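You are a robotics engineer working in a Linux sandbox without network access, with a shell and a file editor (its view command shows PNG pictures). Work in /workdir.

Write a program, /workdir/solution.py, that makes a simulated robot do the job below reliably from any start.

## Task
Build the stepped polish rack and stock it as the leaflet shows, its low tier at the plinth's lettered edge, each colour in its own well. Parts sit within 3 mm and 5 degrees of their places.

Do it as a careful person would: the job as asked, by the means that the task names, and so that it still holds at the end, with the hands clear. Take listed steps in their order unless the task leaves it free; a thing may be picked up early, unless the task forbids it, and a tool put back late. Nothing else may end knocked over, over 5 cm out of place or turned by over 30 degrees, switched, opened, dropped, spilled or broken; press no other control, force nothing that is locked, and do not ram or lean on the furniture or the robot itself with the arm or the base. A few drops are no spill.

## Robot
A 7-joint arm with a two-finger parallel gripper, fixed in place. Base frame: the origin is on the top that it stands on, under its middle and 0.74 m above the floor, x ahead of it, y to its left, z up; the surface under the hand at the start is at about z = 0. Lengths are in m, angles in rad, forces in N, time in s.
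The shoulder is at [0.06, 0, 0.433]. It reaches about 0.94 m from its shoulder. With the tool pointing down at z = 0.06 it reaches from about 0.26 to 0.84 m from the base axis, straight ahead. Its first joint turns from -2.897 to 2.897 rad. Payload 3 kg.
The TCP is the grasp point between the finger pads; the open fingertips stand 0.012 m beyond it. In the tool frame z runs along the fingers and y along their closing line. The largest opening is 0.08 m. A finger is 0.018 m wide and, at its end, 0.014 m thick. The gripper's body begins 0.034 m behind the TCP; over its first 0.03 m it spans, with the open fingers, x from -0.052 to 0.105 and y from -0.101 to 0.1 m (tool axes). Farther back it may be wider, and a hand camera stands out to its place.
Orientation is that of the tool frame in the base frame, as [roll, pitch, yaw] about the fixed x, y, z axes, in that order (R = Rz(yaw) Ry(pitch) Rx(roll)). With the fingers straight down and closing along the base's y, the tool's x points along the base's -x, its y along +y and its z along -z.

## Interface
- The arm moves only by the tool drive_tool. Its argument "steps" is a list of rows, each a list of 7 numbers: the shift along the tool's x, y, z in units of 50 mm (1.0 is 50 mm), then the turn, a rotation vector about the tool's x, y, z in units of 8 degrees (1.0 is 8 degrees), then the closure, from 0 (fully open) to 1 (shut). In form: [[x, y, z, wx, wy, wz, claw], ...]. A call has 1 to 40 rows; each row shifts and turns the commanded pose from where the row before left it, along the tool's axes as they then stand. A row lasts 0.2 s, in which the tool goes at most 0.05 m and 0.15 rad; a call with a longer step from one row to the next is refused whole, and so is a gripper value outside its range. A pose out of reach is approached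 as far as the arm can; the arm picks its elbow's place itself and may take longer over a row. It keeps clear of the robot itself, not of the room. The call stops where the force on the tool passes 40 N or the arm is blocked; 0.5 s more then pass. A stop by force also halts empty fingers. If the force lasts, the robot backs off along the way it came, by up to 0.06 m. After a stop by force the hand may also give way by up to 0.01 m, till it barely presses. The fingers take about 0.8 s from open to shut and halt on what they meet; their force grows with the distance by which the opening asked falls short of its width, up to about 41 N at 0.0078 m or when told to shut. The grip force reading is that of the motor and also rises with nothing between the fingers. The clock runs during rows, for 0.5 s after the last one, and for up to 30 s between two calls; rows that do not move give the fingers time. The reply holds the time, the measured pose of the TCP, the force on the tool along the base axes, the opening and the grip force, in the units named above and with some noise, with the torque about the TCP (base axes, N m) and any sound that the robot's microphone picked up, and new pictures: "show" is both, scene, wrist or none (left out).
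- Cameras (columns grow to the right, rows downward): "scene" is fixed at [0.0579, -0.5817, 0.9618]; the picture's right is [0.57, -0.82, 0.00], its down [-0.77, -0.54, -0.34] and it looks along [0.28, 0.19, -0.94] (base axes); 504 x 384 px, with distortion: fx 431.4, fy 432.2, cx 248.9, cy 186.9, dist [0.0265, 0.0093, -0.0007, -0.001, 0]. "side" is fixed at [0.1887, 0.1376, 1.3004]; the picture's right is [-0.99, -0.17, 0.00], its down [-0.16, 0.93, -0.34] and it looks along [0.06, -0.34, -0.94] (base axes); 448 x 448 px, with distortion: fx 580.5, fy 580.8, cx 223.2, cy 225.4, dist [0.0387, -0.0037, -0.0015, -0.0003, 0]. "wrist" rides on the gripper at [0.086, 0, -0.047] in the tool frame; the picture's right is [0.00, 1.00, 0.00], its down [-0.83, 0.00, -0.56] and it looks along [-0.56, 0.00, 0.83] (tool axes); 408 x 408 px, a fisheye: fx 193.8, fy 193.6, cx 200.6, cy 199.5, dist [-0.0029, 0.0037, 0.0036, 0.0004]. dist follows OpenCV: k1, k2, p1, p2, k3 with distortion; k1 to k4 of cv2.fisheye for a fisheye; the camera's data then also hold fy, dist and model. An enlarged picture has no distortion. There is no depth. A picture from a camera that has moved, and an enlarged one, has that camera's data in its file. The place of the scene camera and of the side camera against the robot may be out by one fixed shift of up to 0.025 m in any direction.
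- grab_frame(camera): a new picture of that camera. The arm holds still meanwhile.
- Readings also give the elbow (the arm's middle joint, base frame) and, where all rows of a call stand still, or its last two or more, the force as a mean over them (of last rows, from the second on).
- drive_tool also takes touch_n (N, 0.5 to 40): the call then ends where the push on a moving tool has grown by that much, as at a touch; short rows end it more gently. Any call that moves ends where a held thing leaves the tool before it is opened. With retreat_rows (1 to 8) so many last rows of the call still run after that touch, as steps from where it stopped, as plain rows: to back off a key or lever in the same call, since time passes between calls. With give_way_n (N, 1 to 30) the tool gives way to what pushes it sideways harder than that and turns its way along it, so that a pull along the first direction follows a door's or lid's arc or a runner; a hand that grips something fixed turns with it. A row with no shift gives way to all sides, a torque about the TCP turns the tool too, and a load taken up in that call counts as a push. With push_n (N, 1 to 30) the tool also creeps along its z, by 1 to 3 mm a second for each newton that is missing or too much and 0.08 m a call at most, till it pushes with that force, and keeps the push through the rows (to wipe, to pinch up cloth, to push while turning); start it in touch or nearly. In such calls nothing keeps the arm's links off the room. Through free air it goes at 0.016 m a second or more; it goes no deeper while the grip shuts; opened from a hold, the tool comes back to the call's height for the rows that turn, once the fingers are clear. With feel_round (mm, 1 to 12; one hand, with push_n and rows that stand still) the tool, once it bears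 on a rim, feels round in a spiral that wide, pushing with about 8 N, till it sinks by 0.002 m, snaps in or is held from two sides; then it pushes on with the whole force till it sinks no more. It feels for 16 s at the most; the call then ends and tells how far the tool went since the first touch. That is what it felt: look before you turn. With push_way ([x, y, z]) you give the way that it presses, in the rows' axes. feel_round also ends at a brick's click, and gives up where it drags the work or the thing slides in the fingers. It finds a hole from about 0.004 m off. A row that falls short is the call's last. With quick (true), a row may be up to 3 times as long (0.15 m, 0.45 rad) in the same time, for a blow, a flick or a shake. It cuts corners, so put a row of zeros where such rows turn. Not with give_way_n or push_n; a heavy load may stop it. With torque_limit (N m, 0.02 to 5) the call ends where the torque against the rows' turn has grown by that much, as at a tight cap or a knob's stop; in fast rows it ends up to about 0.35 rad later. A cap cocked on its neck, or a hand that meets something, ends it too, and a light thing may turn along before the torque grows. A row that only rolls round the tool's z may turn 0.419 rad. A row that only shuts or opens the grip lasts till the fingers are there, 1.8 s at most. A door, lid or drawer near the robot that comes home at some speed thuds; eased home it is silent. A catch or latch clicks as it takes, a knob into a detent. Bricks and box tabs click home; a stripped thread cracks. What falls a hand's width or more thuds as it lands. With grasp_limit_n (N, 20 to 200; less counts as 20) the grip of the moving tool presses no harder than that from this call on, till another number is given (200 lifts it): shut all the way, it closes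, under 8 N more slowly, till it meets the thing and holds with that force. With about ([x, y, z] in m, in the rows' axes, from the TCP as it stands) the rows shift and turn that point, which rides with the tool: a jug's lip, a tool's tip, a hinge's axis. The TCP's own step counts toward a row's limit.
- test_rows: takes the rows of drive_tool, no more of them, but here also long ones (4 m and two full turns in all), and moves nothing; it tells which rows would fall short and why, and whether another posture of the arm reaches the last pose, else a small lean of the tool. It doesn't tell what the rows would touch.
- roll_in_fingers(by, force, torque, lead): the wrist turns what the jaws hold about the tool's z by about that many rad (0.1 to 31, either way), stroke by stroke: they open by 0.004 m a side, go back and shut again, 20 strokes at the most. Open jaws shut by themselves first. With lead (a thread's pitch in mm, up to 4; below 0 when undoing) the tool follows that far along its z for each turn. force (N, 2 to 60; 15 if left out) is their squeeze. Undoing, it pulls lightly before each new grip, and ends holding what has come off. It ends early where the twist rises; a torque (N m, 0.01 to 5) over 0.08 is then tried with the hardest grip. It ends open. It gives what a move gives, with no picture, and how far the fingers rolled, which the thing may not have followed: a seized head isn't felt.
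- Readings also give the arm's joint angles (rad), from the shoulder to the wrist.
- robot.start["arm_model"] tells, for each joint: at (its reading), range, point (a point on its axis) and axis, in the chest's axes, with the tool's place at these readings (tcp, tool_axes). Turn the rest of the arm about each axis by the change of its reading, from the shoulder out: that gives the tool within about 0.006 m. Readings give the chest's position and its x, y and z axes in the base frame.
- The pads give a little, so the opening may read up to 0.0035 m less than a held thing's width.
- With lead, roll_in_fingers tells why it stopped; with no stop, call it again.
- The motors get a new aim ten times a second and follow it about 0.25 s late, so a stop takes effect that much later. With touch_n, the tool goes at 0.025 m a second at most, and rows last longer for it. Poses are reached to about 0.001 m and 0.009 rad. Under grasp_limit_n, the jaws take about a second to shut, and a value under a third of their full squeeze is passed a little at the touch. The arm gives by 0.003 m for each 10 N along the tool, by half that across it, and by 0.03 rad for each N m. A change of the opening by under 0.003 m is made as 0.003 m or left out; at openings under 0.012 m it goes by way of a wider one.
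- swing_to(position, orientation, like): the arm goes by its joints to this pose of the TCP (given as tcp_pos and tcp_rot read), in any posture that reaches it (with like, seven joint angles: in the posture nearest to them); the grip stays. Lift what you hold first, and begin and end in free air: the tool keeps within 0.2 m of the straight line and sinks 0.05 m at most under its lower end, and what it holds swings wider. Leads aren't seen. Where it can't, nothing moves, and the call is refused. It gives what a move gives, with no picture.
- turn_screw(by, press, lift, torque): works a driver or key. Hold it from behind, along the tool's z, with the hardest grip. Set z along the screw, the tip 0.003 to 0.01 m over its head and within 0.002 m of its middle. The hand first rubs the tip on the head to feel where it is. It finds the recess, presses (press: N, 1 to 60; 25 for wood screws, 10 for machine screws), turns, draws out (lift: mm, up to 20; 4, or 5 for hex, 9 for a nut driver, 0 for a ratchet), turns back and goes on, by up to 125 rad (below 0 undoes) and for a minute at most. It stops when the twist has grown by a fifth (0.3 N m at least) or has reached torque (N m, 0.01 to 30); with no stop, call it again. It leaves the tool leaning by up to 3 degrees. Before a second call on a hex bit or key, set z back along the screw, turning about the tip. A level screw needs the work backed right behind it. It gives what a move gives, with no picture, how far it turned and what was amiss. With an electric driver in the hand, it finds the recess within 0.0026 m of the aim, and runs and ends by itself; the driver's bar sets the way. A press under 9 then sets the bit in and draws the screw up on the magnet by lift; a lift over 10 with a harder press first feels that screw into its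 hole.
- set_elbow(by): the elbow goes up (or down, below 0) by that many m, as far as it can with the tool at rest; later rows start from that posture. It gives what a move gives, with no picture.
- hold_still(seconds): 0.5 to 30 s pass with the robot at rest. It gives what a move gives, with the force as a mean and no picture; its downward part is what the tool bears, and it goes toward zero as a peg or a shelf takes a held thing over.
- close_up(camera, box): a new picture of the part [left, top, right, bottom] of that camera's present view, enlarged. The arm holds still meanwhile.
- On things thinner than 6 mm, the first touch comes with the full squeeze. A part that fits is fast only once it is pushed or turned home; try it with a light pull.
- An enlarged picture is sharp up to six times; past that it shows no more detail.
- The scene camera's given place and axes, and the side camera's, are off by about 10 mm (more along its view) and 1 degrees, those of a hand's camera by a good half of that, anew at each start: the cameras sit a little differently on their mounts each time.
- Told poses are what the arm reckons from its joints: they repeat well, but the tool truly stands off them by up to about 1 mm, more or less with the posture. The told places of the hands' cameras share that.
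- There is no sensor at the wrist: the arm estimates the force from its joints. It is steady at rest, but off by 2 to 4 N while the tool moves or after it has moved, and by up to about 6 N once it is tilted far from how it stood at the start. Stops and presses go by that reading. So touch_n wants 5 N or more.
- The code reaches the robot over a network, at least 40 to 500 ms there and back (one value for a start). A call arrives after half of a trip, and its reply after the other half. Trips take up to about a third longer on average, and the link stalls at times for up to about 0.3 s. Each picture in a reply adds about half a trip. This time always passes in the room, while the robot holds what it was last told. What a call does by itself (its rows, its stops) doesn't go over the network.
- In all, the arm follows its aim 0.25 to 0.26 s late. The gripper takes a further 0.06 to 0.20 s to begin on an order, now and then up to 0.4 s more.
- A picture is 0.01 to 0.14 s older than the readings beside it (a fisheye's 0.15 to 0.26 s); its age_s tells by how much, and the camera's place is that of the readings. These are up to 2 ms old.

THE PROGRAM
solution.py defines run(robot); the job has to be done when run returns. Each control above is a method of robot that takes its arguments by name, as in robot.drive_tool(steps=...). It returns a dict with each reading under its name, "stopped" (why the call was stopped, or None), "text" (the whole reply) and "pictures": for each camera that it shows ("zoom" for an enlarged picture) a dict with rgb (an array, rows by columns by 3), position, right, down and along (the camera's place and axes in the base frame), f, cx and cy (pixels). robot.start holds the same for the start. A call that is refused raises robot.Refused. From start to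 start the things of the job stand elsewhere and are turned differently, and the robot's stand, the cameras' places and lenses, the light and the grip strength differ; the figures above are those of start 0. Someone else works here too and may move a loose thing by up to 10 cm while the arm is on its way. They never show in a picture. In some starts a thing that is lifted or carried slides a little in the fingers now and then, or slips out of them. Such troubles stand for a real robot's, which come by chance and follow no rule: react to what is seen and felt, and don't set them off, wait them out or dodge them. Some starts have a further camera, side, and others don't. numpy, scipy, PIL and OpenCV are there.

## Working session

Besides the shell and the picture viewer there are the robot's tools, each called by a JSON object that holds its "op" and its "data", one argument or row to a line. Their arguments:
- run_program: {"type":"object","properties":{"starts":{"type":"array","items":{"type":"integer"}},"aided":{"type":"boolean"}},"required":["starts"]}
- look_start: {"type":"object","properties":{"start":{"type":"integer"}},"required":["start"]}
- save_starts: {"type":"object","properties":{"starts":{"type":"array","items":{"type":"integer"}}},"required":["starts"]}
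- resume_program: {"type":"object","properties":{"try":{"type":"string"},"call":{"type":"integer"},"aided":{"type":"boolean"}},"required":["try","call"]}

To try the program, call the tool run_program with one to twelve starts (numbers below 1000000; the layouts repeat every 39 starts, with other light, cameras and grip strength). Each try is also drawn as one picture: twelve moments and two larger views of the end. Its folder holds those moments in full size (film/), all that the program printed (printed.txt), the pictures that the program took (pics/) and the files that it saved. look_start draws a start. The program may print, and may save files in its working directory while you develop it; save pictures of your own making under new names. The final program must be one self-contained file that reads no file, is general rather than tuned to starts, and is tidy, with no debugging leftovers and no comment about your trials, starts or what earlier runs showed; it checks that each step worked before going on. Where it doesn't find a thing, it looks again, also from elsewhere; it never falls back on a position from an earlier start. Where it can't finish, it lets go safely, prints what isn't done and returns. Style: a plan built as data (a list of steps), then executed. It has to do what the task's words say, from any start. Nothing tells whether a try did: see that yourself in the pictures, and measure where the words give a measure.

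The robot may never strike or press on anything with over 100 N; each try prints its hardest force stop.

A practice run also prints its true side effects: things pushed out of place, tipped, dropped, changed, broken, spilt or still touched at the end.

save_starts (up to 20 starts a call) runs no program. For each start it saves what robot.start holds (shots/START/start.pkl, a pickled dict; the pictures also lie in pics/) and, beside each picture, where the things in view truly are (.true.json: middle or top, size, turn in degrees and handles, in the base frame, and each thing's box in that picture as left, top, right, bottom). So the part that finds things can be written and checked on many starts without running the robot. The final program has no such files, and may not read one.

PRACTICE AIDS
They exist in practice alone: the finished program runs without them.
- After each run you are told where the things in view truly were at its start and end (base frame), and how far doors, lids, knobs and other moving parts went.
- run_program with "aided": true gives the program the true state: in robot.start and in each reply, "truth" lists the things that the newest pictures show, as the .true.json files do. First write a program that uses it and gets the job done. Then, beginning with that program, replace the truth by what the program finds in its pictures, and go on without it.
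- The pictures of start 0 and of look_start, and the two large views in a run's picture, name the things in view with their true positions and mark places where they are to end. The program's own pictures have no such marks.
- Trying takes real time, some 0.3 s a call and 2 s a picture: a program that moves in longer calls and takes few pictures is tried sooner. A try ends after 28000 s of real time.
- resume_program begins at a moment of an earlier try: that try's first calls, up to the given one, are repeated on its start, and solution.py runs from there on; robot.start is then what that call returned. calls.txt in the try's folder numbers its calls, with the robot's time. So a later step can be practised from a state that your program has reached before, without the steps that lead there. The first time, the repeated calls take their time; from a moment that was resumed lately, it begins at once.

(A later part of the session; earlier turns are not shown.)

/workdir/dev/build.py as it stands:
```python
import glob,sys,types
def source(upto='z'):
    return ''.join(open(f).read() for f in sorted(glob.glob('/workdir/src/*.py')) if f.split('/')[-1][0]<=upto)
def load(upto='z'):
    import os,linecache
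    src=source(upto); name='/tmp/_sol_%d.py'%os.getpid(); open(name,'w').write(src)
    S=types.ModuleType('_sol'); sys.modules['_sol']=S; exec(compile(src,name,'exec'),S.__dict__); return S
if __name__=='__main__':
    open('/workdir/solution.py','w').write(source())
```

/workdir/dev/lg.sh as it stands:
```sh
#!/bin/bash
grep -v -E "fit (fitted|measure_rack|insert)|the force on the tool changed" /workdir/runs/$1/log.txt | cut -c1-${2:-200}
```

```bash
cd /workdir && dev/lg.sh 015_start0
```

```text
STEP rail of the low tier #0 t=0
PRINT rail of the low tier: there is no way to take the part
STEP rail of the low tier #1 t=377
PRINT rail of the low tier: there is no way to take the part
STEP rail of the low tier #2 t=381
PRINT rail of the low tier: there is no way to take the part
STEP rail of the low tier #3 t=385
PRINT rail of the low tier: there is no way to take the part
STEP rail of the low tier #4 t=389
PRINT rail of the low tier: there is no way to take the part
STEP rail of the low tier #5 t=393
PRINT rail of the low tier: there is no way to take the part
STEP rail of the middle tier #6 t=397
  take #6 t=397 rail  [ 381.43 -581.38   26.56] w 5 tool z [ 0. -0. -1.] at [ 0.  0. 42.] cost 0.4 0.2 [-1.08  0.83  0.01  1.7  -0.01  0.61 -2.65]
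   fit refitted #12: rail [ -1.1   0.   -0.3  -0.1   0.3 -17.8] 0.70 
   fit refitted #10: rail [ -0.9   1.8  -0.   -0.   -0.  -23.9] 0.51 
   review rail  [-0.91  1.8  -0.03] 0.51 114
   fit refitted #10: rail [ -1.5  -0.1  -0.    0.1   0.  -20.5] 0.37 
   review rail  [-1.49 -0.13 -0.01] 0.37 162
   fit refitted #10: bottle [ 0.4  0.8 -0.1 -0.1  0.   7.2] 0.63 
   fit refitted #10: bottle [-1.1  1.2  0.5 -0.3 -0.6 -4.1] 0.83 
   review bottle orange [-1.05  1.22  0.51] 0.83 111
   fit refitted #10: bottle [-4.2  4.8  0.1  0.  -0.  -0. ] 0.55 
   fit refitted #10: bottle [-1.7  2.  -0.1  0.  -0.  -1.4] 0.66 
   review bottle yellow [-1.69  2.02 -0.23] 0.66 113
   fit refitted #10: bottle [-2.   2.2 -0.  -0.3  0.1  6.1] 0.45 
   fit refitted #10: bottle [-2.3  2.4  0.1 -0.3 -0.   3.3] 0.56 
   review bottle green [-2.26  2.4  -0.  ] 0.56 107
   fit refitted #10: bottle [-0.2 -0.7  0.1  0.1 -0.2 -9.3] 0.50 
   fit refitted #10: bottle [-1.8  1.1  0.1 -0.1 -0.1  1.1] 0.48 
   review bottle blue [-0.17 -0.67 -7.89] 0.50 113
   fit refitted #10: bottle [-2.6  1.8 -0.1  0.  -0.  -1.3] 0.52 
   fit refitted #10: bottle [-1.8  1.5 -0.1 -0.  -0.   1.6] 0.74 
   review bottle purple [-1.77  1.5  -0.23] 0.74 113
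   fit refitted #10: bottle [-1.7  1.6  0.   0.1 -0.  -1.8] 0.45 
   fit refitted #10: bottle [-0.2  2.2 -0.   0.1 -0.  -0.2] 0.43 
   review bottle pink [-1.71  1.57 -7.99] 0.23 41
   fit refitted #10: bottle [-0.6 -0.7 -0.1 -0.   0.1  3.1] 0.43 
   fit refitted #10: bottle [-1.4  1.5  0.  -0.   0.  -1.3] 0.59 
   review bottle black [-1.43  1.52 -0.04] 0.59 77
   took w 4.0 F 40.9
   grip slid [ 0.89 -0.   -3.97 -0.51 -7.47  1.87] w 3.7 sup 0.92
   fit fit_rack #24: plinth [ 0.3 -0.8 -0.   0.6  0.4 -3.2] 0.43 0.59 0.73 0.81 0.59 0.99 
   rack share 0.75
   lowered: short 0.0 [0.8, -0.1, -0.8]
   fit fit_rack #31: plinth [-0.1 -0.1  0.2  0.3  0.2 -0.2] 0.20 0.47 0.71 0.86 0.78 0.99 
   rack share 0.82
   fit seated #31: rail [-0.2  0.6 -0.6 12.9  7.4 -5.3] 0.75 
   seated? rail of the middle tier [-0.33  0.85 -0.64 12.92  7.38 -5.18] 0.75 130
STEP rail of the top tier #31 t=427
  take #31 t=427 rail  [ 416.75 -581.66   26.53] w 5 tool z [ 0. -0. -1.] at [ 0.  0. 42.] cost 0.4 0.2 [-1.04  0.88  0.02  1.61 -0.02  0.65 -2.6 ]
   fit refitted #36: rail [ -0.8  -0.   -0.3  -0.    0.1 -21.1] 0.68 
   fit refitted #34: rail [ -1.   -2.4  -0.    0.   -0.  -13.8] 0.38 
   review rail  [-1.03 -2.43 -0.04] 0.38 103
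   fit refitted #34: bottle [ 0.8  0.7 -0.1 -0.3  0.1  8.1] 0.62 
   fit refitted #34: bottle [-1.1  1.2  0.2 -0.2 -0.   5.7] 0.67 
   review bottle orange [-1.08  1.16  0.21] 0.67 112
   fit refitted #34: bottle [-1.5  2.3  0.   0.1 -0.  -3.9] 0.54 
   fit refitted #34: bottle [-0.7  2.3 -0.   0.2 -0.  -3.7] 0.59 
   review bottle green [-0.74  2.34 -0.09] 0.59 56
   fit refitted #34: bottle [-1.7  0.9  0.  -0.1 -0.   0.8] 0.42 
   fit refitted #34: bottle [-1.1  0.8  0.2  0.  -0.2 -2.3] 0.68 
   review bottle blue [-1.1   0.78  0.21] 0.68 112
   fit refitted #34: bottle [-0.6 -0.1 -0.1 -0.   0.   0.1] 0.49 
   fit refitted #34: bottle [-1.   1.1 -0.1 -0.2  0.2  2.6] 0.69 
   review bottle black [-1.05  1.09 -0.18] 0.69 113
   took w 4.0 F 41.4
   grip slid [  2.18   0.01   0.32 -12.76 -15.68   0.51] w 4.0 sup 0.92
   fit fit_rack #48: plinth [-0.2  0.1  0.3  0.5 -0.1  0.9] 0.14 0.15 0.81 0.90 0.63 0.91 0.81 
   rack share 0.78
   lowered: short 0.2 [-1.5, 1.2, 2.0]
   fit fit_rack #55: plinth [-0.3 -0.1  0.   0.2 -0.1 -0.3] 0.09 0.00 0.63 0.95 0.77 0.92 0.82 
   rack share 0.84
   fit seated #55: rail [-0.2  0.2 -0.6 23.1  9.1  7.8] 0.72 
   seated? rail of the top tier [-0.36  0.56 -0.57 23.05  9.11  7.9 ] 0.72 137
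STEP red bottle #55 t=456
  take #55 t=456 bottle red [ 112.76 -645.93   34.03] w 15 tool z [ 0. -0. -1.] at [ 0.  0. 57.] cost 0.2 0.5 [-1.49  0.78 -0.    1.78  0.    0.58 -2.27]
   fit refitted #60: bottle [  1.2   1.1   0.3  -1.7  -1.7 -33.8] 0.82 
   fit refitted #60: bottle [-0.7 -1.3 -0.4  0.5  0.8 31.8] 0.40 
   fit refitted #59: bottle [ 0.5  0.8  0.  -0.1  0.   1.6] 0.78 
   fit refitted #59: bottle [ 0.7  2.5 -0.   0.  -0.  -0.9] 0.43 
   review bottle teal [0.46 0.8  0.09] 0.78 113
   took w 14.2 F 41.1
   grip slid [-1.   -0.    1.6   1.71 17.76  0.23] w 14.2 sup 0.90
   fit fit_rack #72: plinth [ 1.   0.8  0.1  0.1 -0.4 -1.6] 0.48 0.81 0.75 0.91 0.83 0.84 0.94 0.82 
   rack share 0.83
   lowered: short 1.5 [-0.1, 0.7, -0.7]
   fit fit_rack #79: plinth [-0.2 -0.   0.1  0.1 -0.1  0.9] 0.48 0.69 0.71 0.90 0.74 0.96 0.94 0.89 
   rack share 0.82
   fit seated #79: bottle [-0.3  1.1  0.  -0.1 19.4  1.4] 0.74 
   seated? red bottle [-0.94  1.08  0.04 -0.12 19.4   1.44] 0.74 86
STEP orange bottle #79 t=488
  take #79 t=488 bottle orange [ 324.2  -647.59   41.98] w 15 tool z [ 0. -0. -1.] at [ 0.  0. 57.] cost 0.2 0.8 [-1.19  0.89  0.01  1.54 -0.01  0.71 -3.27]
   fit refitted #84: bottle [ -1.8   4.3   0.4   0.1  -0.4 -35.8] 0.51 
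   fit refitted #84: bottle [-0.   1.1  0.9  0.1  0.  17.9] 0.91 
   fit refitted #83: rail [ -0.4  -3.8  -0.1   0.   -0.  -13. ] 0.63 
   review rail  [-0.46 -3.76 -0.1 ] 0.63 154
   fit refitted #83: bottle [ 0.2  1.8 -0.  -0.   0.   4.3] 0.50 
   fit refitted #83: bottle [-0.6  2.4 -0.  -0.3  0.1  6.1] 0.65 
   review bottle green [-0.65  2.44 -0.08] 0.65 102
   fit refitted #83: bottle [ 0.6 -0.9 -0.  -0.  -0.  -1.3] 0.31 
   fit refitted #83: bottle [-0.3  1.2 -0.   0.  -0.  -0.4] 0.45 
   review bottle blue [-0.25  1.2   0.  ] 0.45 59
   fit refitted #83: bottle [ 0.9 -1.5 -0.  -0.   0.  -0.2] 0.64 
   fit refitted #83: bottle [ 0.1  0.  -0.  -0.   0.   1.2] 0.83 
   review bottle purple [ 0.08  0.03 -0.13] 0.83 38
   fit refitted #83: bottle [-0.2 -1.2 -0.  -0.   0.1  0.9] 0.66 
   fit refitted #83: bottle [-0.3 -0.4 -0.  -0.   0.1 -0.7] 0.85 
   review bottle black [-0.3  -0.4  -0.09] 0.85 38
   took w 14.1 F 41.3
   grip slid [-1.88 -0.    1.48 -0.   34.17  0.26] w 14.1 sup 0.85
   fit fit_rack #96: plinth [ 0.6  0.2 -0.1  0.3  0.1 -0.9] 0.24 0.22 0.80 0.71 0.73 0.82 0.77 0.00 0.78 
   rack share 0.70
   lowered: short 2.4 [1.0, 0.1, 1.2]
   fit fit_rack #103: plinth [-0.5 -0.1  0.3  0.1  0.2  2.1] 0.61 0.60 0.77 0.77 0.77 0.91 0.82 0.92 0.52 
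   rack share 0.76
   fit seated #103: bottle [ -0.3  -1.    0.7 -13.3   5.5   0.5] 0.91 
   seated? orange bottle [ -0.48  -1.43   0.7  -13.25   5.54   0.54] 0.91 86
STEP yellow bottle #103 t=519
  take #103 t=519 bottle yellow [ 255.73 -516.17   42.16] w 15 tool z [ 0. -0. -1.] at [ 0.  0. 57.] cost 0.2 0.6 [-1.27  0.57  0.05  2.18 -0.08  0.39 -2.98]
   fit refitted #109: bottle [ -1.2   4.1   0.4   0.2  -1.3 -20.3] 0.57 
   fit refitted #109: bottle [ 0.1  0.6  1.   0.3 -0.3 24. ] 0.85 
   fit refitted #108: rail [ 1.4  1.3  0.  -0.   0.  10.8] 0.48 
   review rail  [1.45 1.34 0.03] 0.48 81
   fit refitted #108: bottle [-0.7  1.   0.2 -0.1 -0.1 -2.6] 0.62 
   fit refitted #108: bottle [ -0.5   2.2   0.1  -0.    0.4 -46.2] 0.90 
   review bottle green [-0.49  2.18  0.07] 0.90 102
   fit refitted #108: bottle [ 1.4  1.2  0.1 -0.2 -0.  -5.1] 0.54 
   fit refitted #108: bottle [ -0.3   0.9   0.1  -0.4  -0.3 -18.7] 0.90 
   review bottle blue [-0.3   0.87  0.14] 0.90 95
   fit refitted #108: bottle [-3.2  1.9  0.1 -0.1  0.1  5.5] 0.45 
   fit refitted #108: bottle [ 0.2  0.6  0.2 -0.2 -0.2 20.8] 0.84 
   review bottle purple [0.23 0.56 0.11] 0.84 92
   fit refitted #108: bottle [ 2.   2.9  0.2 -0.2 -0.1 -2.9] 0.67 
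   fit refitted #108: bottle [ 0.3  0.6  0.  -0.   0.2 14.9] 0.77 
   review bottle black [ 0.34  0.61 -0.06] 0.77 112
   took w 14.1 F 40.8
   #116 swing ended off by [ 0.21  0.23 -0.26 -0.02 -0.4   0.07  0.29]
   grip slid [-1.66  0.    0.98 -1.45 27.71  0.45] w 14.1 sup 0.88
   fit fit_rack #121: plinth [-0.5  0.3  0.1 -0.  -0.   3.2] 0.44 0.69 0.42 0.82 0.42 0.82 0.92 0.44 0.10 0.71 
   fit fit_rack #121: plinth [-0.  -0.   0.1 -0.  -0.   0. ] 0.44 0.69 0.42 0.82 0.42 0.82 0.92 0.44 0.10 0.71 
   fit fit_rack #121: plinth [-0.   0.   0.1 -0.  -0.   0. ] 0.44 0.69 0.42 0.82 0.43 0.82 0.92 0.44 0.10 0.71 
   rack share 0.65
   lowered: short 1.9 [1.1, 0.6, 1.0]
   fit fit_rack #128: plinth [ 0.2 -0.4  0.3 -0.   0.3 -1.3] 0.57 0.64 0.69 0.81 0.52 0.87 0.92 0.71 0.16 0.66 
   rack share 0.68
   fit seated #128: bottle [-0.6 -0.1  0.9 -5.6  1.6  0.8] 0.89 
   seated? yellow bottle [-0.62 -0.33  0.94 -5.64  1.56  0.77] 0.89 86
STEP green bottle #128 t=551
  take #128 t=551 bottle green [ 266.14 -648.83   42.06] w 15 tool z [ 0. -0. -1.] at [ 0.  0. 57.] cost 0.3 0.5 [-1.29  0.84  0.03  1.64 -0.04  0.67 -2.55]
   fit refitted #133: bottle [ -0.5   0.8  -0.2  -0.3  -1.2 -35.4] 0.57 
   fit refitted #133: bottle [-0.3  2.   0.6 -0.5 -0.8 40.1] 0.78 
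   fit refitted #132: bottle [-2.  -0.7 -0.   0.   0.   1.2] 0.50 
   fit refitted #132: bottle [-1.1  0.7 -0.   0.   0.   1.3] 0.57 
   review bottle blue [-1.06  0.65 -0.  ] 0.57 39
   fit refitted #132: bottle [-0.3 -1.1 -0.  -0.   0.   0.2] 0.31 
   fit refitted #132: bottle [ 1.1  0.4 -0.   0.  -0.  -1.3] 0.53 
   review bottle purple [ 1.08  0.38 -0.15] 0.53 54
   took w 14.1 F 40.6
   #140 swing ended off by [ 0.08  0.   -0.08 -0.    0.    0.    0.  ]
   grip slid [ 0.3   0.02  0.89 -7.96 46.91 -0.45] w 14.1 sup 0.68
   fit fit_rack #145: plinth [-0.5 -0.2  0.2  1.9  0.   0.2] 0.79 0.81 0.22 0.56 0.54 0.72 0.82 0.80 0.00 0.76 0.73 
   rack share 0.69
   lowered: short 11.2 [0.2, 0.2, 1.0]
   grip slid [ 1.91  0.23 -0.16 -7.24 60.59 -0.72] w 14.1 sup 0.63
   fit fit_rack #152: plinth [-0.1 -0.1  0.2  0.7  0.2 -0.2] 0.79 0.74 0.29 0.45 0.38 0.76 0.56 0.77 0.00 0.77 0.63 
   fit fit_rack #152: plinth [-0.   0.   0.2  0.7  0.2  0. ] 0.79 0.74 0.29 0.45 0.38 0.76 0.56 0.77 0.00 0.77 0.63 
   fit fit_rack #152: plinth [ 0.  -0.   0.2  0.7  0.2  0.1] 0.79 0.73 0.31 0.45 0.37 0.76 0.55 0.77 0.00 0.76 0.65 
   rack share 0.63
   lowered: short 10.0 [1.3, 2.3, -0.3]
   grip slid [ 2.12  0.24 -0.28 -7.32 56.63 -0.66] w 14.1 sup 0.53
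   fit fit_rack #158: plinth [-0.  -0.   0.5  0.6  0.1 -0. ] 0.73 0.81 0.32 0.70 0.32 0.74 0.49 0.75 0.07 0.79 0.67 
   fit fit_rack #158: plinth [-0.  -0.   0.5  0.6  0.1 -0. ] 0.73 0.81 0.32 0.70 0.32 0.74 0.49 0.75 0.07 0.79 0.67 
   fit fit_rack #158: plinth [0.  0.  0.4 0.7 0.1 0. ] 0.74 0.81 0.31 0.68 0.32 0.75 0.52 0.76 0.13 0.78 0.67 
   rack share 0.63
   lowered: short 9.6 [0.9, 0.3, 0.9]
   grip slid [ 2.3   0.05 -0.22 -3.7  74.19 -0.28] w 14.1 sup 0.64
   fit fit_rack #164: plinth [0.1 0.1 0.4 0.6 0.2 0.6] 0.75 0.78 0.45 0.55 0.35 0.75 0.58 0.73 0.00 0.74 0.65 
   fit fit_rack #164: plinth [0.  0.  0.4 0.6 0.2 0. ] 0.75 0.78 0.45 0.55 0.35 0.75 0.58 0.73 0.00 0.74 0.65 
   fit fit_rack #164: plinth [ 0.  -0.   0.4  0.6  0.2  0. ] 0.76 0.75 0.45 0.55 0.36 0.75 0.59 0.73 0.00 0.74 0.65 
   rack share 0.64
   lowered: short 9.4 [1.7, 0.2, 0.2]
   grip slid [ 2.79  0.18 -0.71 -3.46 59.13 -0.3 ] w 14.1 sup 0.57
   fit fit_rack #170: plinth [ 0.1 -0.2  0.2  0.6  0.2 -1. ] 0.77 0.86 0.26 0.53 0.41 0.75 0.45 0.74 0.00 0.79 0.61 
   fit fit_rack #170: plinth [ 0.  -0.   0.2  0.6  0.2 -0. ] 0.77 0.86 0.26 0.53 0.41 0.75 0.45 0.74 0.00 0.79 0.61 
   fit fit_rack #170: plinth [ 0.  -0.   0.2  0.7  0.2  0. ] 0.77 0.86 0.29 0.53 0.42 0.75 0.45 0.74 0.00 0.79 0.61 
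   rack share 0.63
   lowered: short 9.5 [-0.1, 0.0, 0.9]
   grip slid [ 2.38  0.16 -0.37 -2.03 64.55 -0.17] w 14.1 sup 0.61
   fit fit_rack #176: plinth [0.  0.1 0.6 0.9 0.3 0.2] 0.77 0.88 0.54 0.86 0.34 0.75 0.55 0.77 0.00 0.61 0.77 
   rack share 0.66
   lowered: short 9.4 [0.9, 0.7, -0.1]
PRINT green bottle: the part does not go in
STEP green bottle #180 t=614
   grip slid [ -4.58   0.11   5.7    5.55 144.04   0.6 ] w 14.1 sup 0.60
   fit fit_rack #187: plinth [-0.2 -0.   0.   1.6 -0.2  0. ] 0.86 0.60 0.22 0.59 0.64 0.75 0.76 0.82 0.00 0.81 0.67 
   rack share 0.71
   lowered: short 14.3 [0.8, 0.9, -0.6]
   grip slid [-1.26  0.02  1.52 -2.64 31.79 -0.39] w 14.1 sup 0.63
   fit fit_rack #193: plinth [-0.1 -0.1  0.6  0.2  0.1 -1.4] 0.85 0.91 0.43 0.59 0.22 0.93 0.39 0.91 0.00 0.78 0.34 
   rack share 0.66
   lowered: short 1.6 [1.0, 0.2, 1.4]
   fit fit_rack #200: plinth [-0.1  0.1  0.2  0.5  0.1  0.1] 0.79 0.75 0.17 0.61 0.34 0.71 0.39 0.66 0.59 0.73 0.63 
   fit fit_rack #200: plinth [ 0.   0.   0.2  0.5  0.1 -0. ] 0.80 0.75 0.17 0.61 0.35 0.71 0.39 0.66 0.59 0.73 0.63 
   fit fit_rack #200: plinth [-0.   0.   0.2  0.5  0.1  0. ] 0.79 0.75 0.18 0.62 0.36 0.71 0.41 0.67 0.60 0.73 0.63 
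   rack share 0.59
   fit seated #200: bottle [-0.   0.5 -0.2 -3.8 -7.7  0.9] 0.61 
   seated? green bottle [ 0.25  0.36 -0.24 -3.77 -7.73  0.92] 0.61 85
STEP teal bottle #200 t=637
  take #200 t=637 bottle teal [  78.63 -516.35   33.95] w 15 tool z [ 0. -0. -1.] at [ 0.  0. 57.] cost 0.2 0.5 [-1.5   0.53 -0.03  2.3   0.05  0.31  0.26]
   fit refitted #206: bottle [  0.5   0.9   0.3  -0.3  -0.1 -33.7] 0.75 
   fit refitted #206: bottle [ -1.   -2.6  -0.1   0.1   0.3 -24.6] 0.35 
   fit refitted #205: bottle [ 2.4 -1.4  0.1  0.  -0.   0.5] 0.49 
   fit refitted #205: bottle [ 2.2 -1.1  0.   0.1 -0.1  1. ] 0.70 
   review bottle purple [ 2.18 -1.14 -0.08] 0.70 113
   took w 14.1 F 40.8
   grip slid [-2.6  -0.05  1.71  1.26 24.08  0.12] w 14.1 sup 0.67
   fit fit_rack #217: plinth [ 0.1 -0.   0.3  2.1  0.2 -0.3] 0.78 0.13 0.11 0.29 0.33 0.76 0.17 0.91 0.72 0.00 0.76 0.19 
   fit fit_rack #217: plinth [0.  0.  0.3 2.1 0.2 0. ] 0.78 0.13 0.11 0.30 0.33 0.76 0.17 0.91 0.70 0.00 0.76 0.19 
   fit fit_rack #217: plinth [ 0.   0.1  0.2  2.6  0.1 -0.3] 0.78 0.22 0.11 0.36 0.37 0.76 0.18 0.91 0.75 0.00 0.76 0.19 
   rack share 0.56
   lowered: short 1.8 [0.2, -0.1, 1.1]
   fit fit_rack #224: plinth [ 0.2 -0.1  0.1  0.4  0.1  1.3] 0.85 0.14 0.08 0.51 0.34 0.70 0.43 0.78 0.53 0.73 0.79 0.16 
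   fit fit_rack #224: plinth [-0.  -0.   0.1  0.4  0.1  0. ] 0.85 0.14 0.08 0.51 0.34 0.70 0.43 0.78 0.53 0.73 0.79 0.17 
   fit fit_rack #224: plinth [0.  0.  0.1 0.4 0.1 0. ] 0.85 0.14 0.08 0.52 0.35 0.70 0.43 0.78 0.53 0.73 0.79 0.16 
   rack share 0.56
   fit seated #224: bottle [-0.4 -0.3  0.6  1.2 -5.1  0.2] 0.66 
   seated? teal bottle [-0.27 -0.21  0.61  1.22 -5.1   0.22] 0.66 86
STEP blue bottle #224 t=669
  take #224 t=669 bottle blue [ 324.47 -581.03   41.99] w 15 tool z [ 0. -0. -1.] at [ 0.  0. 57.] cost 0.2 0.5 [-1.13  0.74 -0.02  1.83  0.02  0.57 -0.11]
   fit refitted #229: bottle [  1.2  -2.4   0.2  -0.4   0.7 -13.5] 0.51 
   fit refitted #229: bottle [-0.8  0.6  0.6 -0.7 -0.2 36.6] 0.82 
   fit refitted #228: rail [ -1.1   0.7  -0.    0.   -0.  -21.5] 0.47 
   review rail  [-1.07  0.73 -0.02] 0.47 144
   fit refitted #228: bottle [-1.8 -2.2  0.1 -0.1 -0.1 -2.1] 0.67 
   fit refitted #228: bottle [-0.4  0.  -0.2 -0.2  0.1 -6.9] 0.83 
   review bottle purple [-0.44  0.02 -0.3 ] 0.83 112
   fit refitted #228: bottle [ 3.3 -1.3  0.2  0.   0.2 -4. ] 0.50 
   fit refitted #228: bottle [-0.1  0.1 -0.  -0.3  0.  -6.1] 0.82 
   review bottle black [-0.09  0.09 -0.1 ] 0.82 110
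   took w 14.1 F 40.8
   grip slid [-1.36 -0.26  1.82 12.37 80.88  0.9 ] w 14.1 sup 0.54
   fit fit_rack #241: plinth [-0.2 -0.   0.4  1.  -0.3 -1.7] 0.76 0.24 0.70 0.23 0.34 0.76 0.46 0.88 0.54 0.71 0.47 0.25 0.65 
   fit fit_rack #241: plinth [-0.   0.   0.4  1.  -0.3 -0. ] 0.76 0.24 0.70 0.23 0.34 0.76 0.46 0.88 0.54 0.71 0.47 0.25 0.66 
   fit fit_rack #241: plinth [ 0.   0.1  0.3  1.4 -0.3 -0.1] 0.77 0.25 0.73 0.27 0.37 0.75 0.46 0.88 0.59 0.73 0.47 0.25 0.62 
   rack share 0.60
   lowered: short 11.3 [-0.1, 0.6, -1.0]
   grip slid [-1.86 -0.07  1.31  1.45 20.62  0.24] w 14.1 sup 0.63
   fit fit_rack #247: plinth [-0.1 -0.2  0.6  0.1 -0.2  1.1] 0.83 0.64 0.25 0.58 0.29 0.77 0.47 0.91 0.57 0.73 0.00 0.38 0.46 
   fit fit_rack #247: plinth [-0.  -0.   0.6  0.1 -0.2  0. ] 0.83 0.64 0.26 0.58 0.29 0.77 0.47 0.91 0.55 0.73 0.00 0.38 0.46 
   fit fit_rack #247: plinth [-0.  -0.   0.6  0.2 -0.1 -0.1] 0.83 0.64 0.23 0.55 0.30 0.76 0.46 0.92 0.55 0.73 0.00 0.37 0.45 
   rack share 0.63
   lowered: short 1.3 [1.5, 0.6, 0.9]
   fit fit_rack #254: plinth [-0.1  0.2  0.4  0.4  0.1 -0.1] 0.78 0.29 0.86 0.63 0.31 0.73 0.47 0.71 0.48 0.50 0.52 0.21 0.40 
   fit fit_rack #254: plinth [-0.   0.   0.4  0.4  0.1 -0.1] 0.78 0.27 0.88 0.63 0.31 0.73 0.47 0.71 0.48 0.50 0.51 0.21 0.43 
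   fit fit_rack #254: plinth [0.  0.  0.4 0.4 0.1 0.1] 0.78 0.29 0.86 0.63 0.32 0.73 0.47 0.72 0.48 0.50 0.52 0.21 0.40 
   rack share 0.57
   fit seated #254: bottle [-0.4  0.2 -0.2 -4.6 -7.5  0.7] 0.67 
   seated? blue bottle [-0.1   0.09 -0.22 -4.56 -7.48  0.73] 0.67 85
STEP purple bottle #254 t=708
  take #254 t=708 bottle purple [ 238.48 -573.99   42.13] w 15 tool z [ 0. -0. -1.] at [ 0.  0. 57.] cost 0.2 0.3 [-1.27  0.66  0.    1.99 -0.    0.49 -0.46]
   fit refitted #259: bottle [ 2.5 -2.4  0.2  0.3 -0.1 -2.6] 0.55 
   fit refitted #259: bottle [ 0.1  0.2  0.6 -0.8  0.  24. ] 0.84 
   fit refitted #258: bottle [ 1.9 -0.1 -0.  -0.1 -0.  -3.1] 0.51 
   fit refitted #258: bottle [0.6 0.1 0.  0.  0.1 0.7] 0.79 
   review bottle black [ 0.58  0.06 -0.06] 0.79 113
   took w 14.2 F 41.0
   grip slid [-2.79 -0.01  1.59  6.8  29.34  0.66] w 14.2 sup 0.90
   fit fit_rack #270: plinth [-0.1  0.2  0.2  0.5  0.2 -1.2] 0.22 0.92 0.74 0.44 0.50 0.75 0.32 0.81 0.00 0.32 0.51 0.00 0.66 0.35 
   fit fit_rack #270: plinth [-0.   0.   0.2  0.5  0.2 -0. ] 0.22 0.92 0.74 0.44 0.50 0.75 0.32 0.81 0.00 0.32 0.51 0.00 0.66 0.35 
   fit fit_rack #270: plinth [-0.   0.   0.2  0.6  0.2 -0.2] 0.22 0.92 0.74 0.44 0.50 0.75 0.33 0.82 0.00 0.31 0.51 0.00 0.67 0.35 
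   rack share 0.61
   lowered: short 1.7 [0.6, 1.8, 0.3]
   fit fit_rack #277: plinth [-0.3 -0.   0.3  0.3 -0.   1.8] 0.27 0.93 0.90 0.41 0.42 0.78 0.73 0.88 0.65 0.70 0.67 0.64 0.69 0.41 
   rack share 0.66
   fit seated #277: bottle [-0.1  0.   0.2 -2.6 -9.8  0.9] 0.73 
   seated? purple bottle [ 0.25 -0.04  0.2  -2.63 -9.77  0.99] 0.73 86
STEP pink bottle #277 t=738
   fit refitted #286: rail [ -1.2   0.7   0.1   0.   -0.  -22.3] 0.35 
   review rail  [-1.17  0.7   0.14] 0.35 319
   fit refitted #286: bottle [ 0.5  0.9  0.1 -0.  -0.   4.6] 0.49 
   fit refitted #286: bottle [ 0.1  0.6 -0.3 -0.1 -0.2 -1.8] 0.73 
   review bottle black [ 0.11  0.55 -0.34] 0.73 300
   fit rummage #286: bottle [    0.6    -0.9    -0.4    -1.9    -8.4 -1095.8] 0.67 
   fit rummage #286: bottle [    0.6    -0.9    13.3    -3.7    -7.4 -1096.3] 0.67 
   fit rummage #286: bottle [ -0.4  -0.1  -6.3 -98.8 -78.8 -80. ] 0.30 
   fit rummage #286: bottle [  1.7  -0.5   4.9 -31.9  -9.9   1.6] 0.25 
   fit rummage #286: bottle [ -2.7   1.7   7.6  36.   87.  -13. ] 0.32 
   fit rummage #286: bottle [ -3.3   1.7   4.6  92.9   2.2 165.1] 0.19 
   fit rummage #286: bottle [  0.5   0.1   2.2  -7.5 -23.3  71.8] 0.19 
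   fit rummage #286: bottle [-1.3  1.3  0.2 34.7 -2.5 84.1] 0.15 
   fit rummage #286: bottle [-1.1  0.7 -7.9 34.7  6.  41.8] 0.27 
   fit rummage #286: bottle [ -0.4  -3.5   2.2 -64.9 -34.4  16.3] 0.21 
   fit rummage #286: bottle [   0.8   -1.7    1.2   -1.1 -129.2  -42.8] 0.25 
   fit rummage #286: bottle [   1.3   -1.6    1.9 -114.6  -22.2   95.9] 0.20 
   fit rummage #286: bottle [   3.3    2.9   -1.1   58.6  -32.6 -119.8] 0.19 
   fit rummage #286: bottle [  0.8   1.2  12.8  81.3  55.3 -58.3] 0.23 
   fit rummage #286: bottle [  0.2   1.3  -1.8 102.4 -12.3  80.2] 0.25 
   fit rummage #286: bottle [  1.5  -1.3   5.8 -85.3  34.7 -19.9] 0.26 
   fit rummage #286: bottle [  2.    0.8  -1.5   2.3 -22.7   8.6] 0.13 
   fit rummage #286: bottle [  4.4  -3.3  11.4 -19.1 -60.1 -65.7] 0.24 
   fit rummage #286: bottle [  1.    2.   -0.4  61.8 -27.  -23. ] 0.15 
   fit rummage #286: bottle [  1.7  -0.2  -1.5 -10.8 -10.   20.8] 0.24 
   fit rummage #286: bottle [-2.1 -2.5  7.9  5.  -4.7 87.5] 0.16 
   fit rummage #286: bottle [  2.1   1.8   3.   -2.3 -28.8   0. ] 0.23 
   fit rummage #286: bottle [ -1.8  -2.3  -1.    1.3  33.6 -45. ] 0.27 
   fit rummage #286: bottle [   0.7   -0.5    4.1 -119.3  -64.7  -78.6] 0.21 
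   guesses [(array([ 208., -647.,   44.]), np.float64(0.67), 336), (array([ 208., -647.,   43.]), np.float64(0.67), 336), (array([ 207., -643.,   40.]), np.float64(0.3), 334), (array([ 207., -647.,   
   fit examine #294: bottle [   0.1    0.2   -1.1   17.4    2.7 -926.6] 0.69 
   fit examine #294: bottle [   0.     0.2   -0.8   15.8    3.1 -928.2] 0.69 
   fit examine #294: bottle [  1.9  -1.9   1.3  20.3  -1.2 -14. ] 0.30 
   fit examine #294: bottle [  -0.8   -0.4    0.9   -2.1  -49.9 -259.9] 0.25 
   fit examine #294: bottle [ -0.2   0.5  -2.1 -60.5  91.9 -47.2] 0.22 
   fit examine #294: bottle [   0.1    0.1   -3.    86.9  -79.2 -424.2] 0.25 
   fit examine #294: bottle [  -0.8   -3.2    4.8  -80.7  -17.6 -121.6] 0.21 
   fit examine #294: bottle [ -0.9  -0.6   0.5  -7.   12.8 158.8] 0.22 
   examined [ 207.76 -646.64   42.47] [-0.  0.  1.] 0.70 448
STEP pink bottle #294 t=774
  take #294 t=774 bottle pink [ 207.76 -646.64   42.47] w 15 tool z [ 0. -0. -1.] at [ 0.  0. 57.] cost 0.1 0.4 [-1.35  0.8   0.01  1.72 -0.    0.63 -2.46]
   fit refitted #294: bottle [   0.5   -0.1   -0.1   -2.3   -2.3 -459.1] 0.66 
   took w 14.2 F 40.9
   grip slid [-1.9  -0.01  1.94  3.19 24.05  0.19] w 14.2 sup 0.89
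   fit fit_rack #309: plinth [ 0.6 -0.7  0.3  0.3 -0.5  0.7] 0.57 0.00 0.00 0.78 0.36 0.71 0.42 0.72 0.37 0.78 0.46 0.25 0.70 0.35 0.77 
   fit fit_rack #309: plinth [-0.  -0.   0.3  0.3 -0.5 -0.1] 0.57 0.00 0.00 0.77 0.37 0.71 0.42 0.72 0.37 0.76 0.45 0.26 0.71 0.35 0.78 
   fit fit_rack #309: plinth [-0.   0.   0.3  0.3 -0.5 -0.1] 0.57 0.00 0.00 0.77 0.37 0.71 0.42 0.73 0.37 0.76 0.46 0.25 0.71 0.36 0.78 
   rack share 0.58
   lowered: short 1.6 [-0.9, 0.4, 0.6]
   fit fit_rack #316: plinth [ 0.2 -0.  -0.2  0.1 -0.2  0.5] 0.05 0.00 0.00 0.79 0.41 0.67 0.62 0.54 0.52 0.73 0.65 0.36 0.65 0.52 0.69 
   fit fit_rack #316: plinth [ 0.   0.  -0.2  0.1 -0.2  0.1] 0.05 0.00 0.00 0.79 0.42 0.67 0.62 0.54 0.53 0.73 0.69 0.36 0.65 0.53 0.69 
   fit fit_rack #316: plinth [ 0.  -0.  -0.2  0.1 -0.2 -0.1] 0.05 0.00 0.00 0.79 0.41 0.67 0.62 0.54 0.53 0.72 0.67 0.37 0.65 0.53 0.69 
   rack share 0.60
   fit seated #316: bottle [ 0.8 -0.2  0.4 -5.1  0.5 -0.3] 0.52 
   seated? pink bottle [ 0.8  -0.35  0.37 -5.15  0.53 -0.33] 0.52 86
STEP black bottle #316 t=806
  take #316 t=806 bottle black [ 330.81 -531.46   42.09] w 15 tool z [ 0. -0. -1.] at [ 0.  0. 57.] cost 0.2 0.5 [-1.08  0.65 -0.01  2.01  0.02  0.48 -1.65]
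   fit refitted #321: bottle [ 3.1  1.6  0.2  0.1  0.1 -2.2] 0.56 
   fit refitted #321: bottle [ 0.1 -0.1  0.5 -1.2 -0.8  7. ] 0.85 
   fit refitted #320: rail [  0.5   1.3  -0.    0.    0.  -18.3] 0.76 
   review rail  [ 0.54  1.31 -0.05] 0.76 112
   took w 14.2 F 41.6
   grip slid [-1.63 -0.    1.34  1.43 16.89 -0.43] w 14.2 sup 0.83
   fit fit_rack #332: plinth [ 0.2 -0.   0.2  0.4  0.3 -3.1] 0.00 0.00 0.00 0.79 0.43 0.67 0.32 0.65 0.45 0.70 0.61 0.25 0.58 0.27 0.22 0.73 
   fit fit_rack #332: plinth [ 0.   0.   0.2  0.4  0.3 -0.1] 0.00 0.00 0.00 0.79 0.43 0.66 0.32 0.65 0.45 0.69 0.61 0.25 0.60 0.27 0.22 0.72 
   fit fit_rack #332: plinth [-0.   0.   0.1  0.4  0.2  0. ] 0.00 0.00 0.00 0.79 0.45 0.68 0.32 0.66 0.46 0.72 0.60 0.25 0.60 0.28 0.26 0.71 
   rack share 0.57
   lowered: short 1.2 [-0.6, 0.2, 1.5]
   fit fit_rack #339: plinth [-0.1 -0.1 -0.4  0.4 -0.2  0.1] 0.00 0.00 0.00 0.77 0.39 0.68 0.45 0.46 0.46 0.66 0.57 0.27 0.67 0.33 0.41 0.65 
   fit fit_rack #339: plinth [-0.   0.  -0.4  0.4 -0.2  0. ] 0.00 0.00 0.00 0.77 0.39 0.68 0.44 0.46 0.46 0.66 0.57 0.27 0.69 0.30 0.41 0.65 
   fit fit_rack #339: plinth [ 0.   0.  -0.3  0.4 -0.1  0.1] 0.00 0.00 0.00 0.77 0.39 0.68 0.45 0.46 0.46 0.66 0.57 0.25 0.66 0.30 0.37 0.64 
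   rack share 0.54
   fit seated #339: bottle [ 0.3 -0.6 -0.4 -2.6 -1.4 -1. ] 0.71 
   seated? black bottle [ 0.39 -0.66 -0.45 -2.62 -1.39 -0.98] 0.71 84
real 724 s, clock 837, calls 339
```

View /workdir/runs/015_start0/film.png

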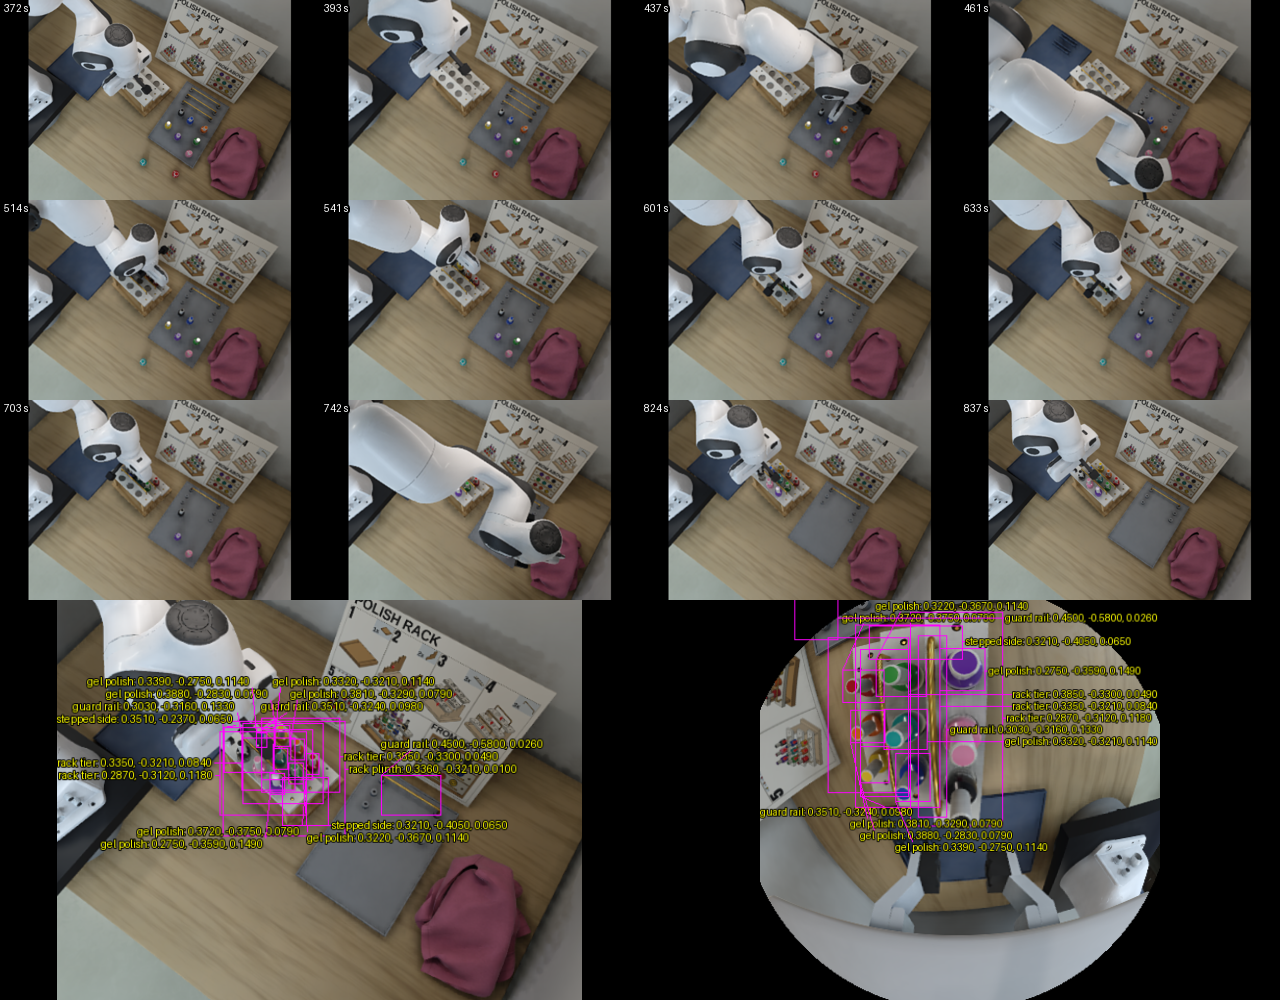

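```bash
cd /workdir && cat > dev/lg.sh <<'E'
#!/bin/bash
grep -v -E "^   fit |the force on the tool changed|^   review" /workdir/runs/$1/log.txt | cut -c1-${2:-160}
E
cat dev/show.py dev/lab.py dev/t16.py; ls runs/015_start0/pics | head -20; ls runs/015_start0
```

```text
"""show.py run callnumber[:which] ... : overlay of the last fit that ended with that call"""
from lab import *
import pickle
SH={s.name:s for s in (PLINTH,SIDE,TIER,RAIL,BOTTLE,LEAFLET,SIDE.holder,RAIL.holder)}
def bodies(l): return [Body(SH[n],p.copy(),c) for n,c,p in l]
_cache={}
def pics(run):
    """call number -> picture file"""
    if run not in _cache:
        fs=[f for f in sorted(glob.glob(f'/workdir/runs/{run}/pics/*.png'),key=lambda f:int(f.split('/')[-1].split('_')[0])) if not f.split('/')[-1].startswith('000_')]
        calls=[l.split() for l in open(f'/workdir/runs/{run}/calls.txt')]
        ns=[int(c[0]) for c in calls if c[3] in('grab_frame','close_up')]
        ns=ns[len(ns)-len(fs):]; first=int(os.environ.get('FIRST',0))
        _cache[run]={n-first:f for n,f in zip(ns,fs)}
    return _cache[run]
def restore(run,F):
    V=[]
    for n,pose,tool,hnd,mp in F['views']:
        v=View(loadpic(pics(run)[n]),.08,Body(None,mp.copy())); v.sag=inverse(v.told)@pose@inverse(mp); v.screens=hnd; v.n=n; V.append(v)
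    return V
def fits(run): return pickle.load(open(f'/workdir/runs/{run}/fits.pkl','rb'))
if __name__=='__main__':
    run=sys.argv[1]; ims=[]
    for a in sys.argv[3:]:
        if a[0]=='p':
            ims.append(cv2.resize(cv2.imread(pics(run)[int(a[1:])]),None,fx=2,fy=2,interpolation=cv2.INTER_CUBIC)); continue
        n,_,who=a.partition(':')
        F=[f for f in fits(run) if f['views'][-1][0]==int(n) and f['who'].startswith(who)][-1]
        B=bodies(F['after']); 
        for v in restore(run,F)[-4:]: ims.append(draw(v,B,bodies(F['scene'])))
    mont(ims,'/workdir/view/a.png',int(sys.argv[2]),min(1,1650/816/int(sys.argv[2])))
import sys; sys.path.insert(0,'/workdir/dev')
import build,os; build.load(os.environ.get('UPTO','z'))
from _sol import *; import _sol; _sol.say=print if os.environ.get("SAY") else (lambda *a:None)
from util import loadpic,glob,save,truth; from mont import mont
np.set_printoptions(precision=2,suppress=True,linewidth=200)
def views_of(run,mount,opening=.08):
    fs=[f for f in sorted(glob.glob(f'/workdir/runs/{run}/pics/*.png')) if '000_' not in f]
    return [View(loadpic(f),opening,mount) for f in fs]
def true_bodies(s):
    out=[]
    for t in truth(s):
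        sh={'rack plinth':PLINTH,'stepped side':SIDE,'rack tier':TIER,'guard rail':RAIL,'gel polish':BOTTLE}[t['name']]
        if t['tilt']>20: continue
        out.append(Body(sh,level(*t['centre'][:2],t['foot_top_z'][0],t['yaw']*DEG)))
    return out
def draw(v,bodies,scene,k=2):
    im=cv2.resize(v.rgb,None,fx=k,fy=k,interpolation=cv2.INTER_CUBIC)
    for b in bodies:
        e=trace(v,b,scene,1*MM)
        if e is None: continue
        for a,m,c,s in zip(e['at'],e['miss'],e['clear'],e['scale']):
            ok=c>0.15 and abs(m)<max(.0003,.5/s)
            cv2.circle(im,tuple(int(x) for x in ((a+.5)*k-.5)*16),14,(0,255,0) if ok else (255,0,255),-1,cv2.LINE_AA,4)
    return im[:,:,::-1]
from t11 import *
def why(room,joints,solids=None):
    poses,balls=forward(joints); c,r=balls[...,:3],balls[...,3]
    overhead=np.maximum(HEADROOM-c[...,2],(room.eaves[1]-c[...,:2]@room.eaves[0].T).min(2))-r
    around=(room.bounds-c[...,:2]@COMPASS.T).min(2)-r
    th=np.array([room.things.gap_to_balls(balls[:,k:k+1])[0] for k in range(balls.shape[1])])
    print('q',joints,'tcp',poses[0][:3,3],'all %.0f'%(room.arm_gaps(joints)[0]*1e3),'over %.0f(%d) around %.0f(%d) things %.0f(%d)'%(overhead.min()*1e3,overhead.argmin(),around.min()*1e3,around.argmin(),th.min()*1e3,th.argmin()), 'hand %.0f'%(room.hand_gap(solids,poses[0])*1e3) if solids else '')
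if __name__=='__main__':
    B=bench_for(0); room=B.room()
    for q in ([-.3,-.3,0,2.25,0,1.19,0],[-.3,-.3,0,2.5,0,.94,0],[-.3,-.5,0,2.6,0,1.04,0],[-.3,-.2,0,2.55,0,.79,0],[-.3,-.35,0,2.65,0,.84,0]): why(room,np.array(q))
    for s in (1,6,10):
        B=bench_for(s); print(s,[ (b.shape.name,np.round(b.place[:2]*1000),round(yaw_of(b.pose)/DEG)) for b in B.bodies if b.shape in(PLINTH,LEAFLET,TIER)])
255_zoom.json
255_zoom.png
266_wrist.json
266_wrist.png
267_zoom.json
267_zoom.png
268_zoom.json
268_zoom.png
278_wrist.json
278_wrist.png
279_zoom.json
279_zoom.png
280_zoom.json
280_zoom.png
281_zoom.json
281_zoom.png
288_wrist.json
288_wrist.png
291_wrist.json
291_wrist.png
calls.txt
film
film.png
fits.pkl
log.txt
pics
printed.txt
program.py
solution.py
state_0000.pkl
state_0001.pkl
state_0002.pkl
state_0003.pkl
state_0004.pkl
state_0005.pkl
state_0006.pkl
state_0031.pkl
state_0055.pkl
state_0079.pkl
state_0103.pkl
state_0128.pkl
state_0180.pkl
state_0200.pkl
state_0224.pkl
state_0254.pkl
state_0277.pkl
state_0294.pkl
state_0316.pkl
```

```bash
cd /workdir && rm -f view/a.png; head -3 runs/015_start0/calls.txt | cut -c1-150; tail -2 runs/015_start0/calls.txt | cut -c1-150; grep "fit fitted" runs/015_start0/log.txt | awk '{print $3}' | uniq -c | head -30 | tr '\n' ' '; FIRST=225 python3 dev/show.py 015_start0 2 72:fitted 145:fitted
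```

```text
1 1.9 s swing_to
2 3.1 s hold_still
3 3.3 s grab_frame
563 836.8 s hold_still
564 837.0 s grab_frame
      1 #24:       1 #48:       1 #72:       1 #96:       1 #121:       1 #145:       1 #152:       1 #158:       1 #164:       1 #170:       1 #176:       1 #187:       1 #193:       1 #217:       1 #241:       1 #247:       1 #270:       1 #309:       1 #332: 
```

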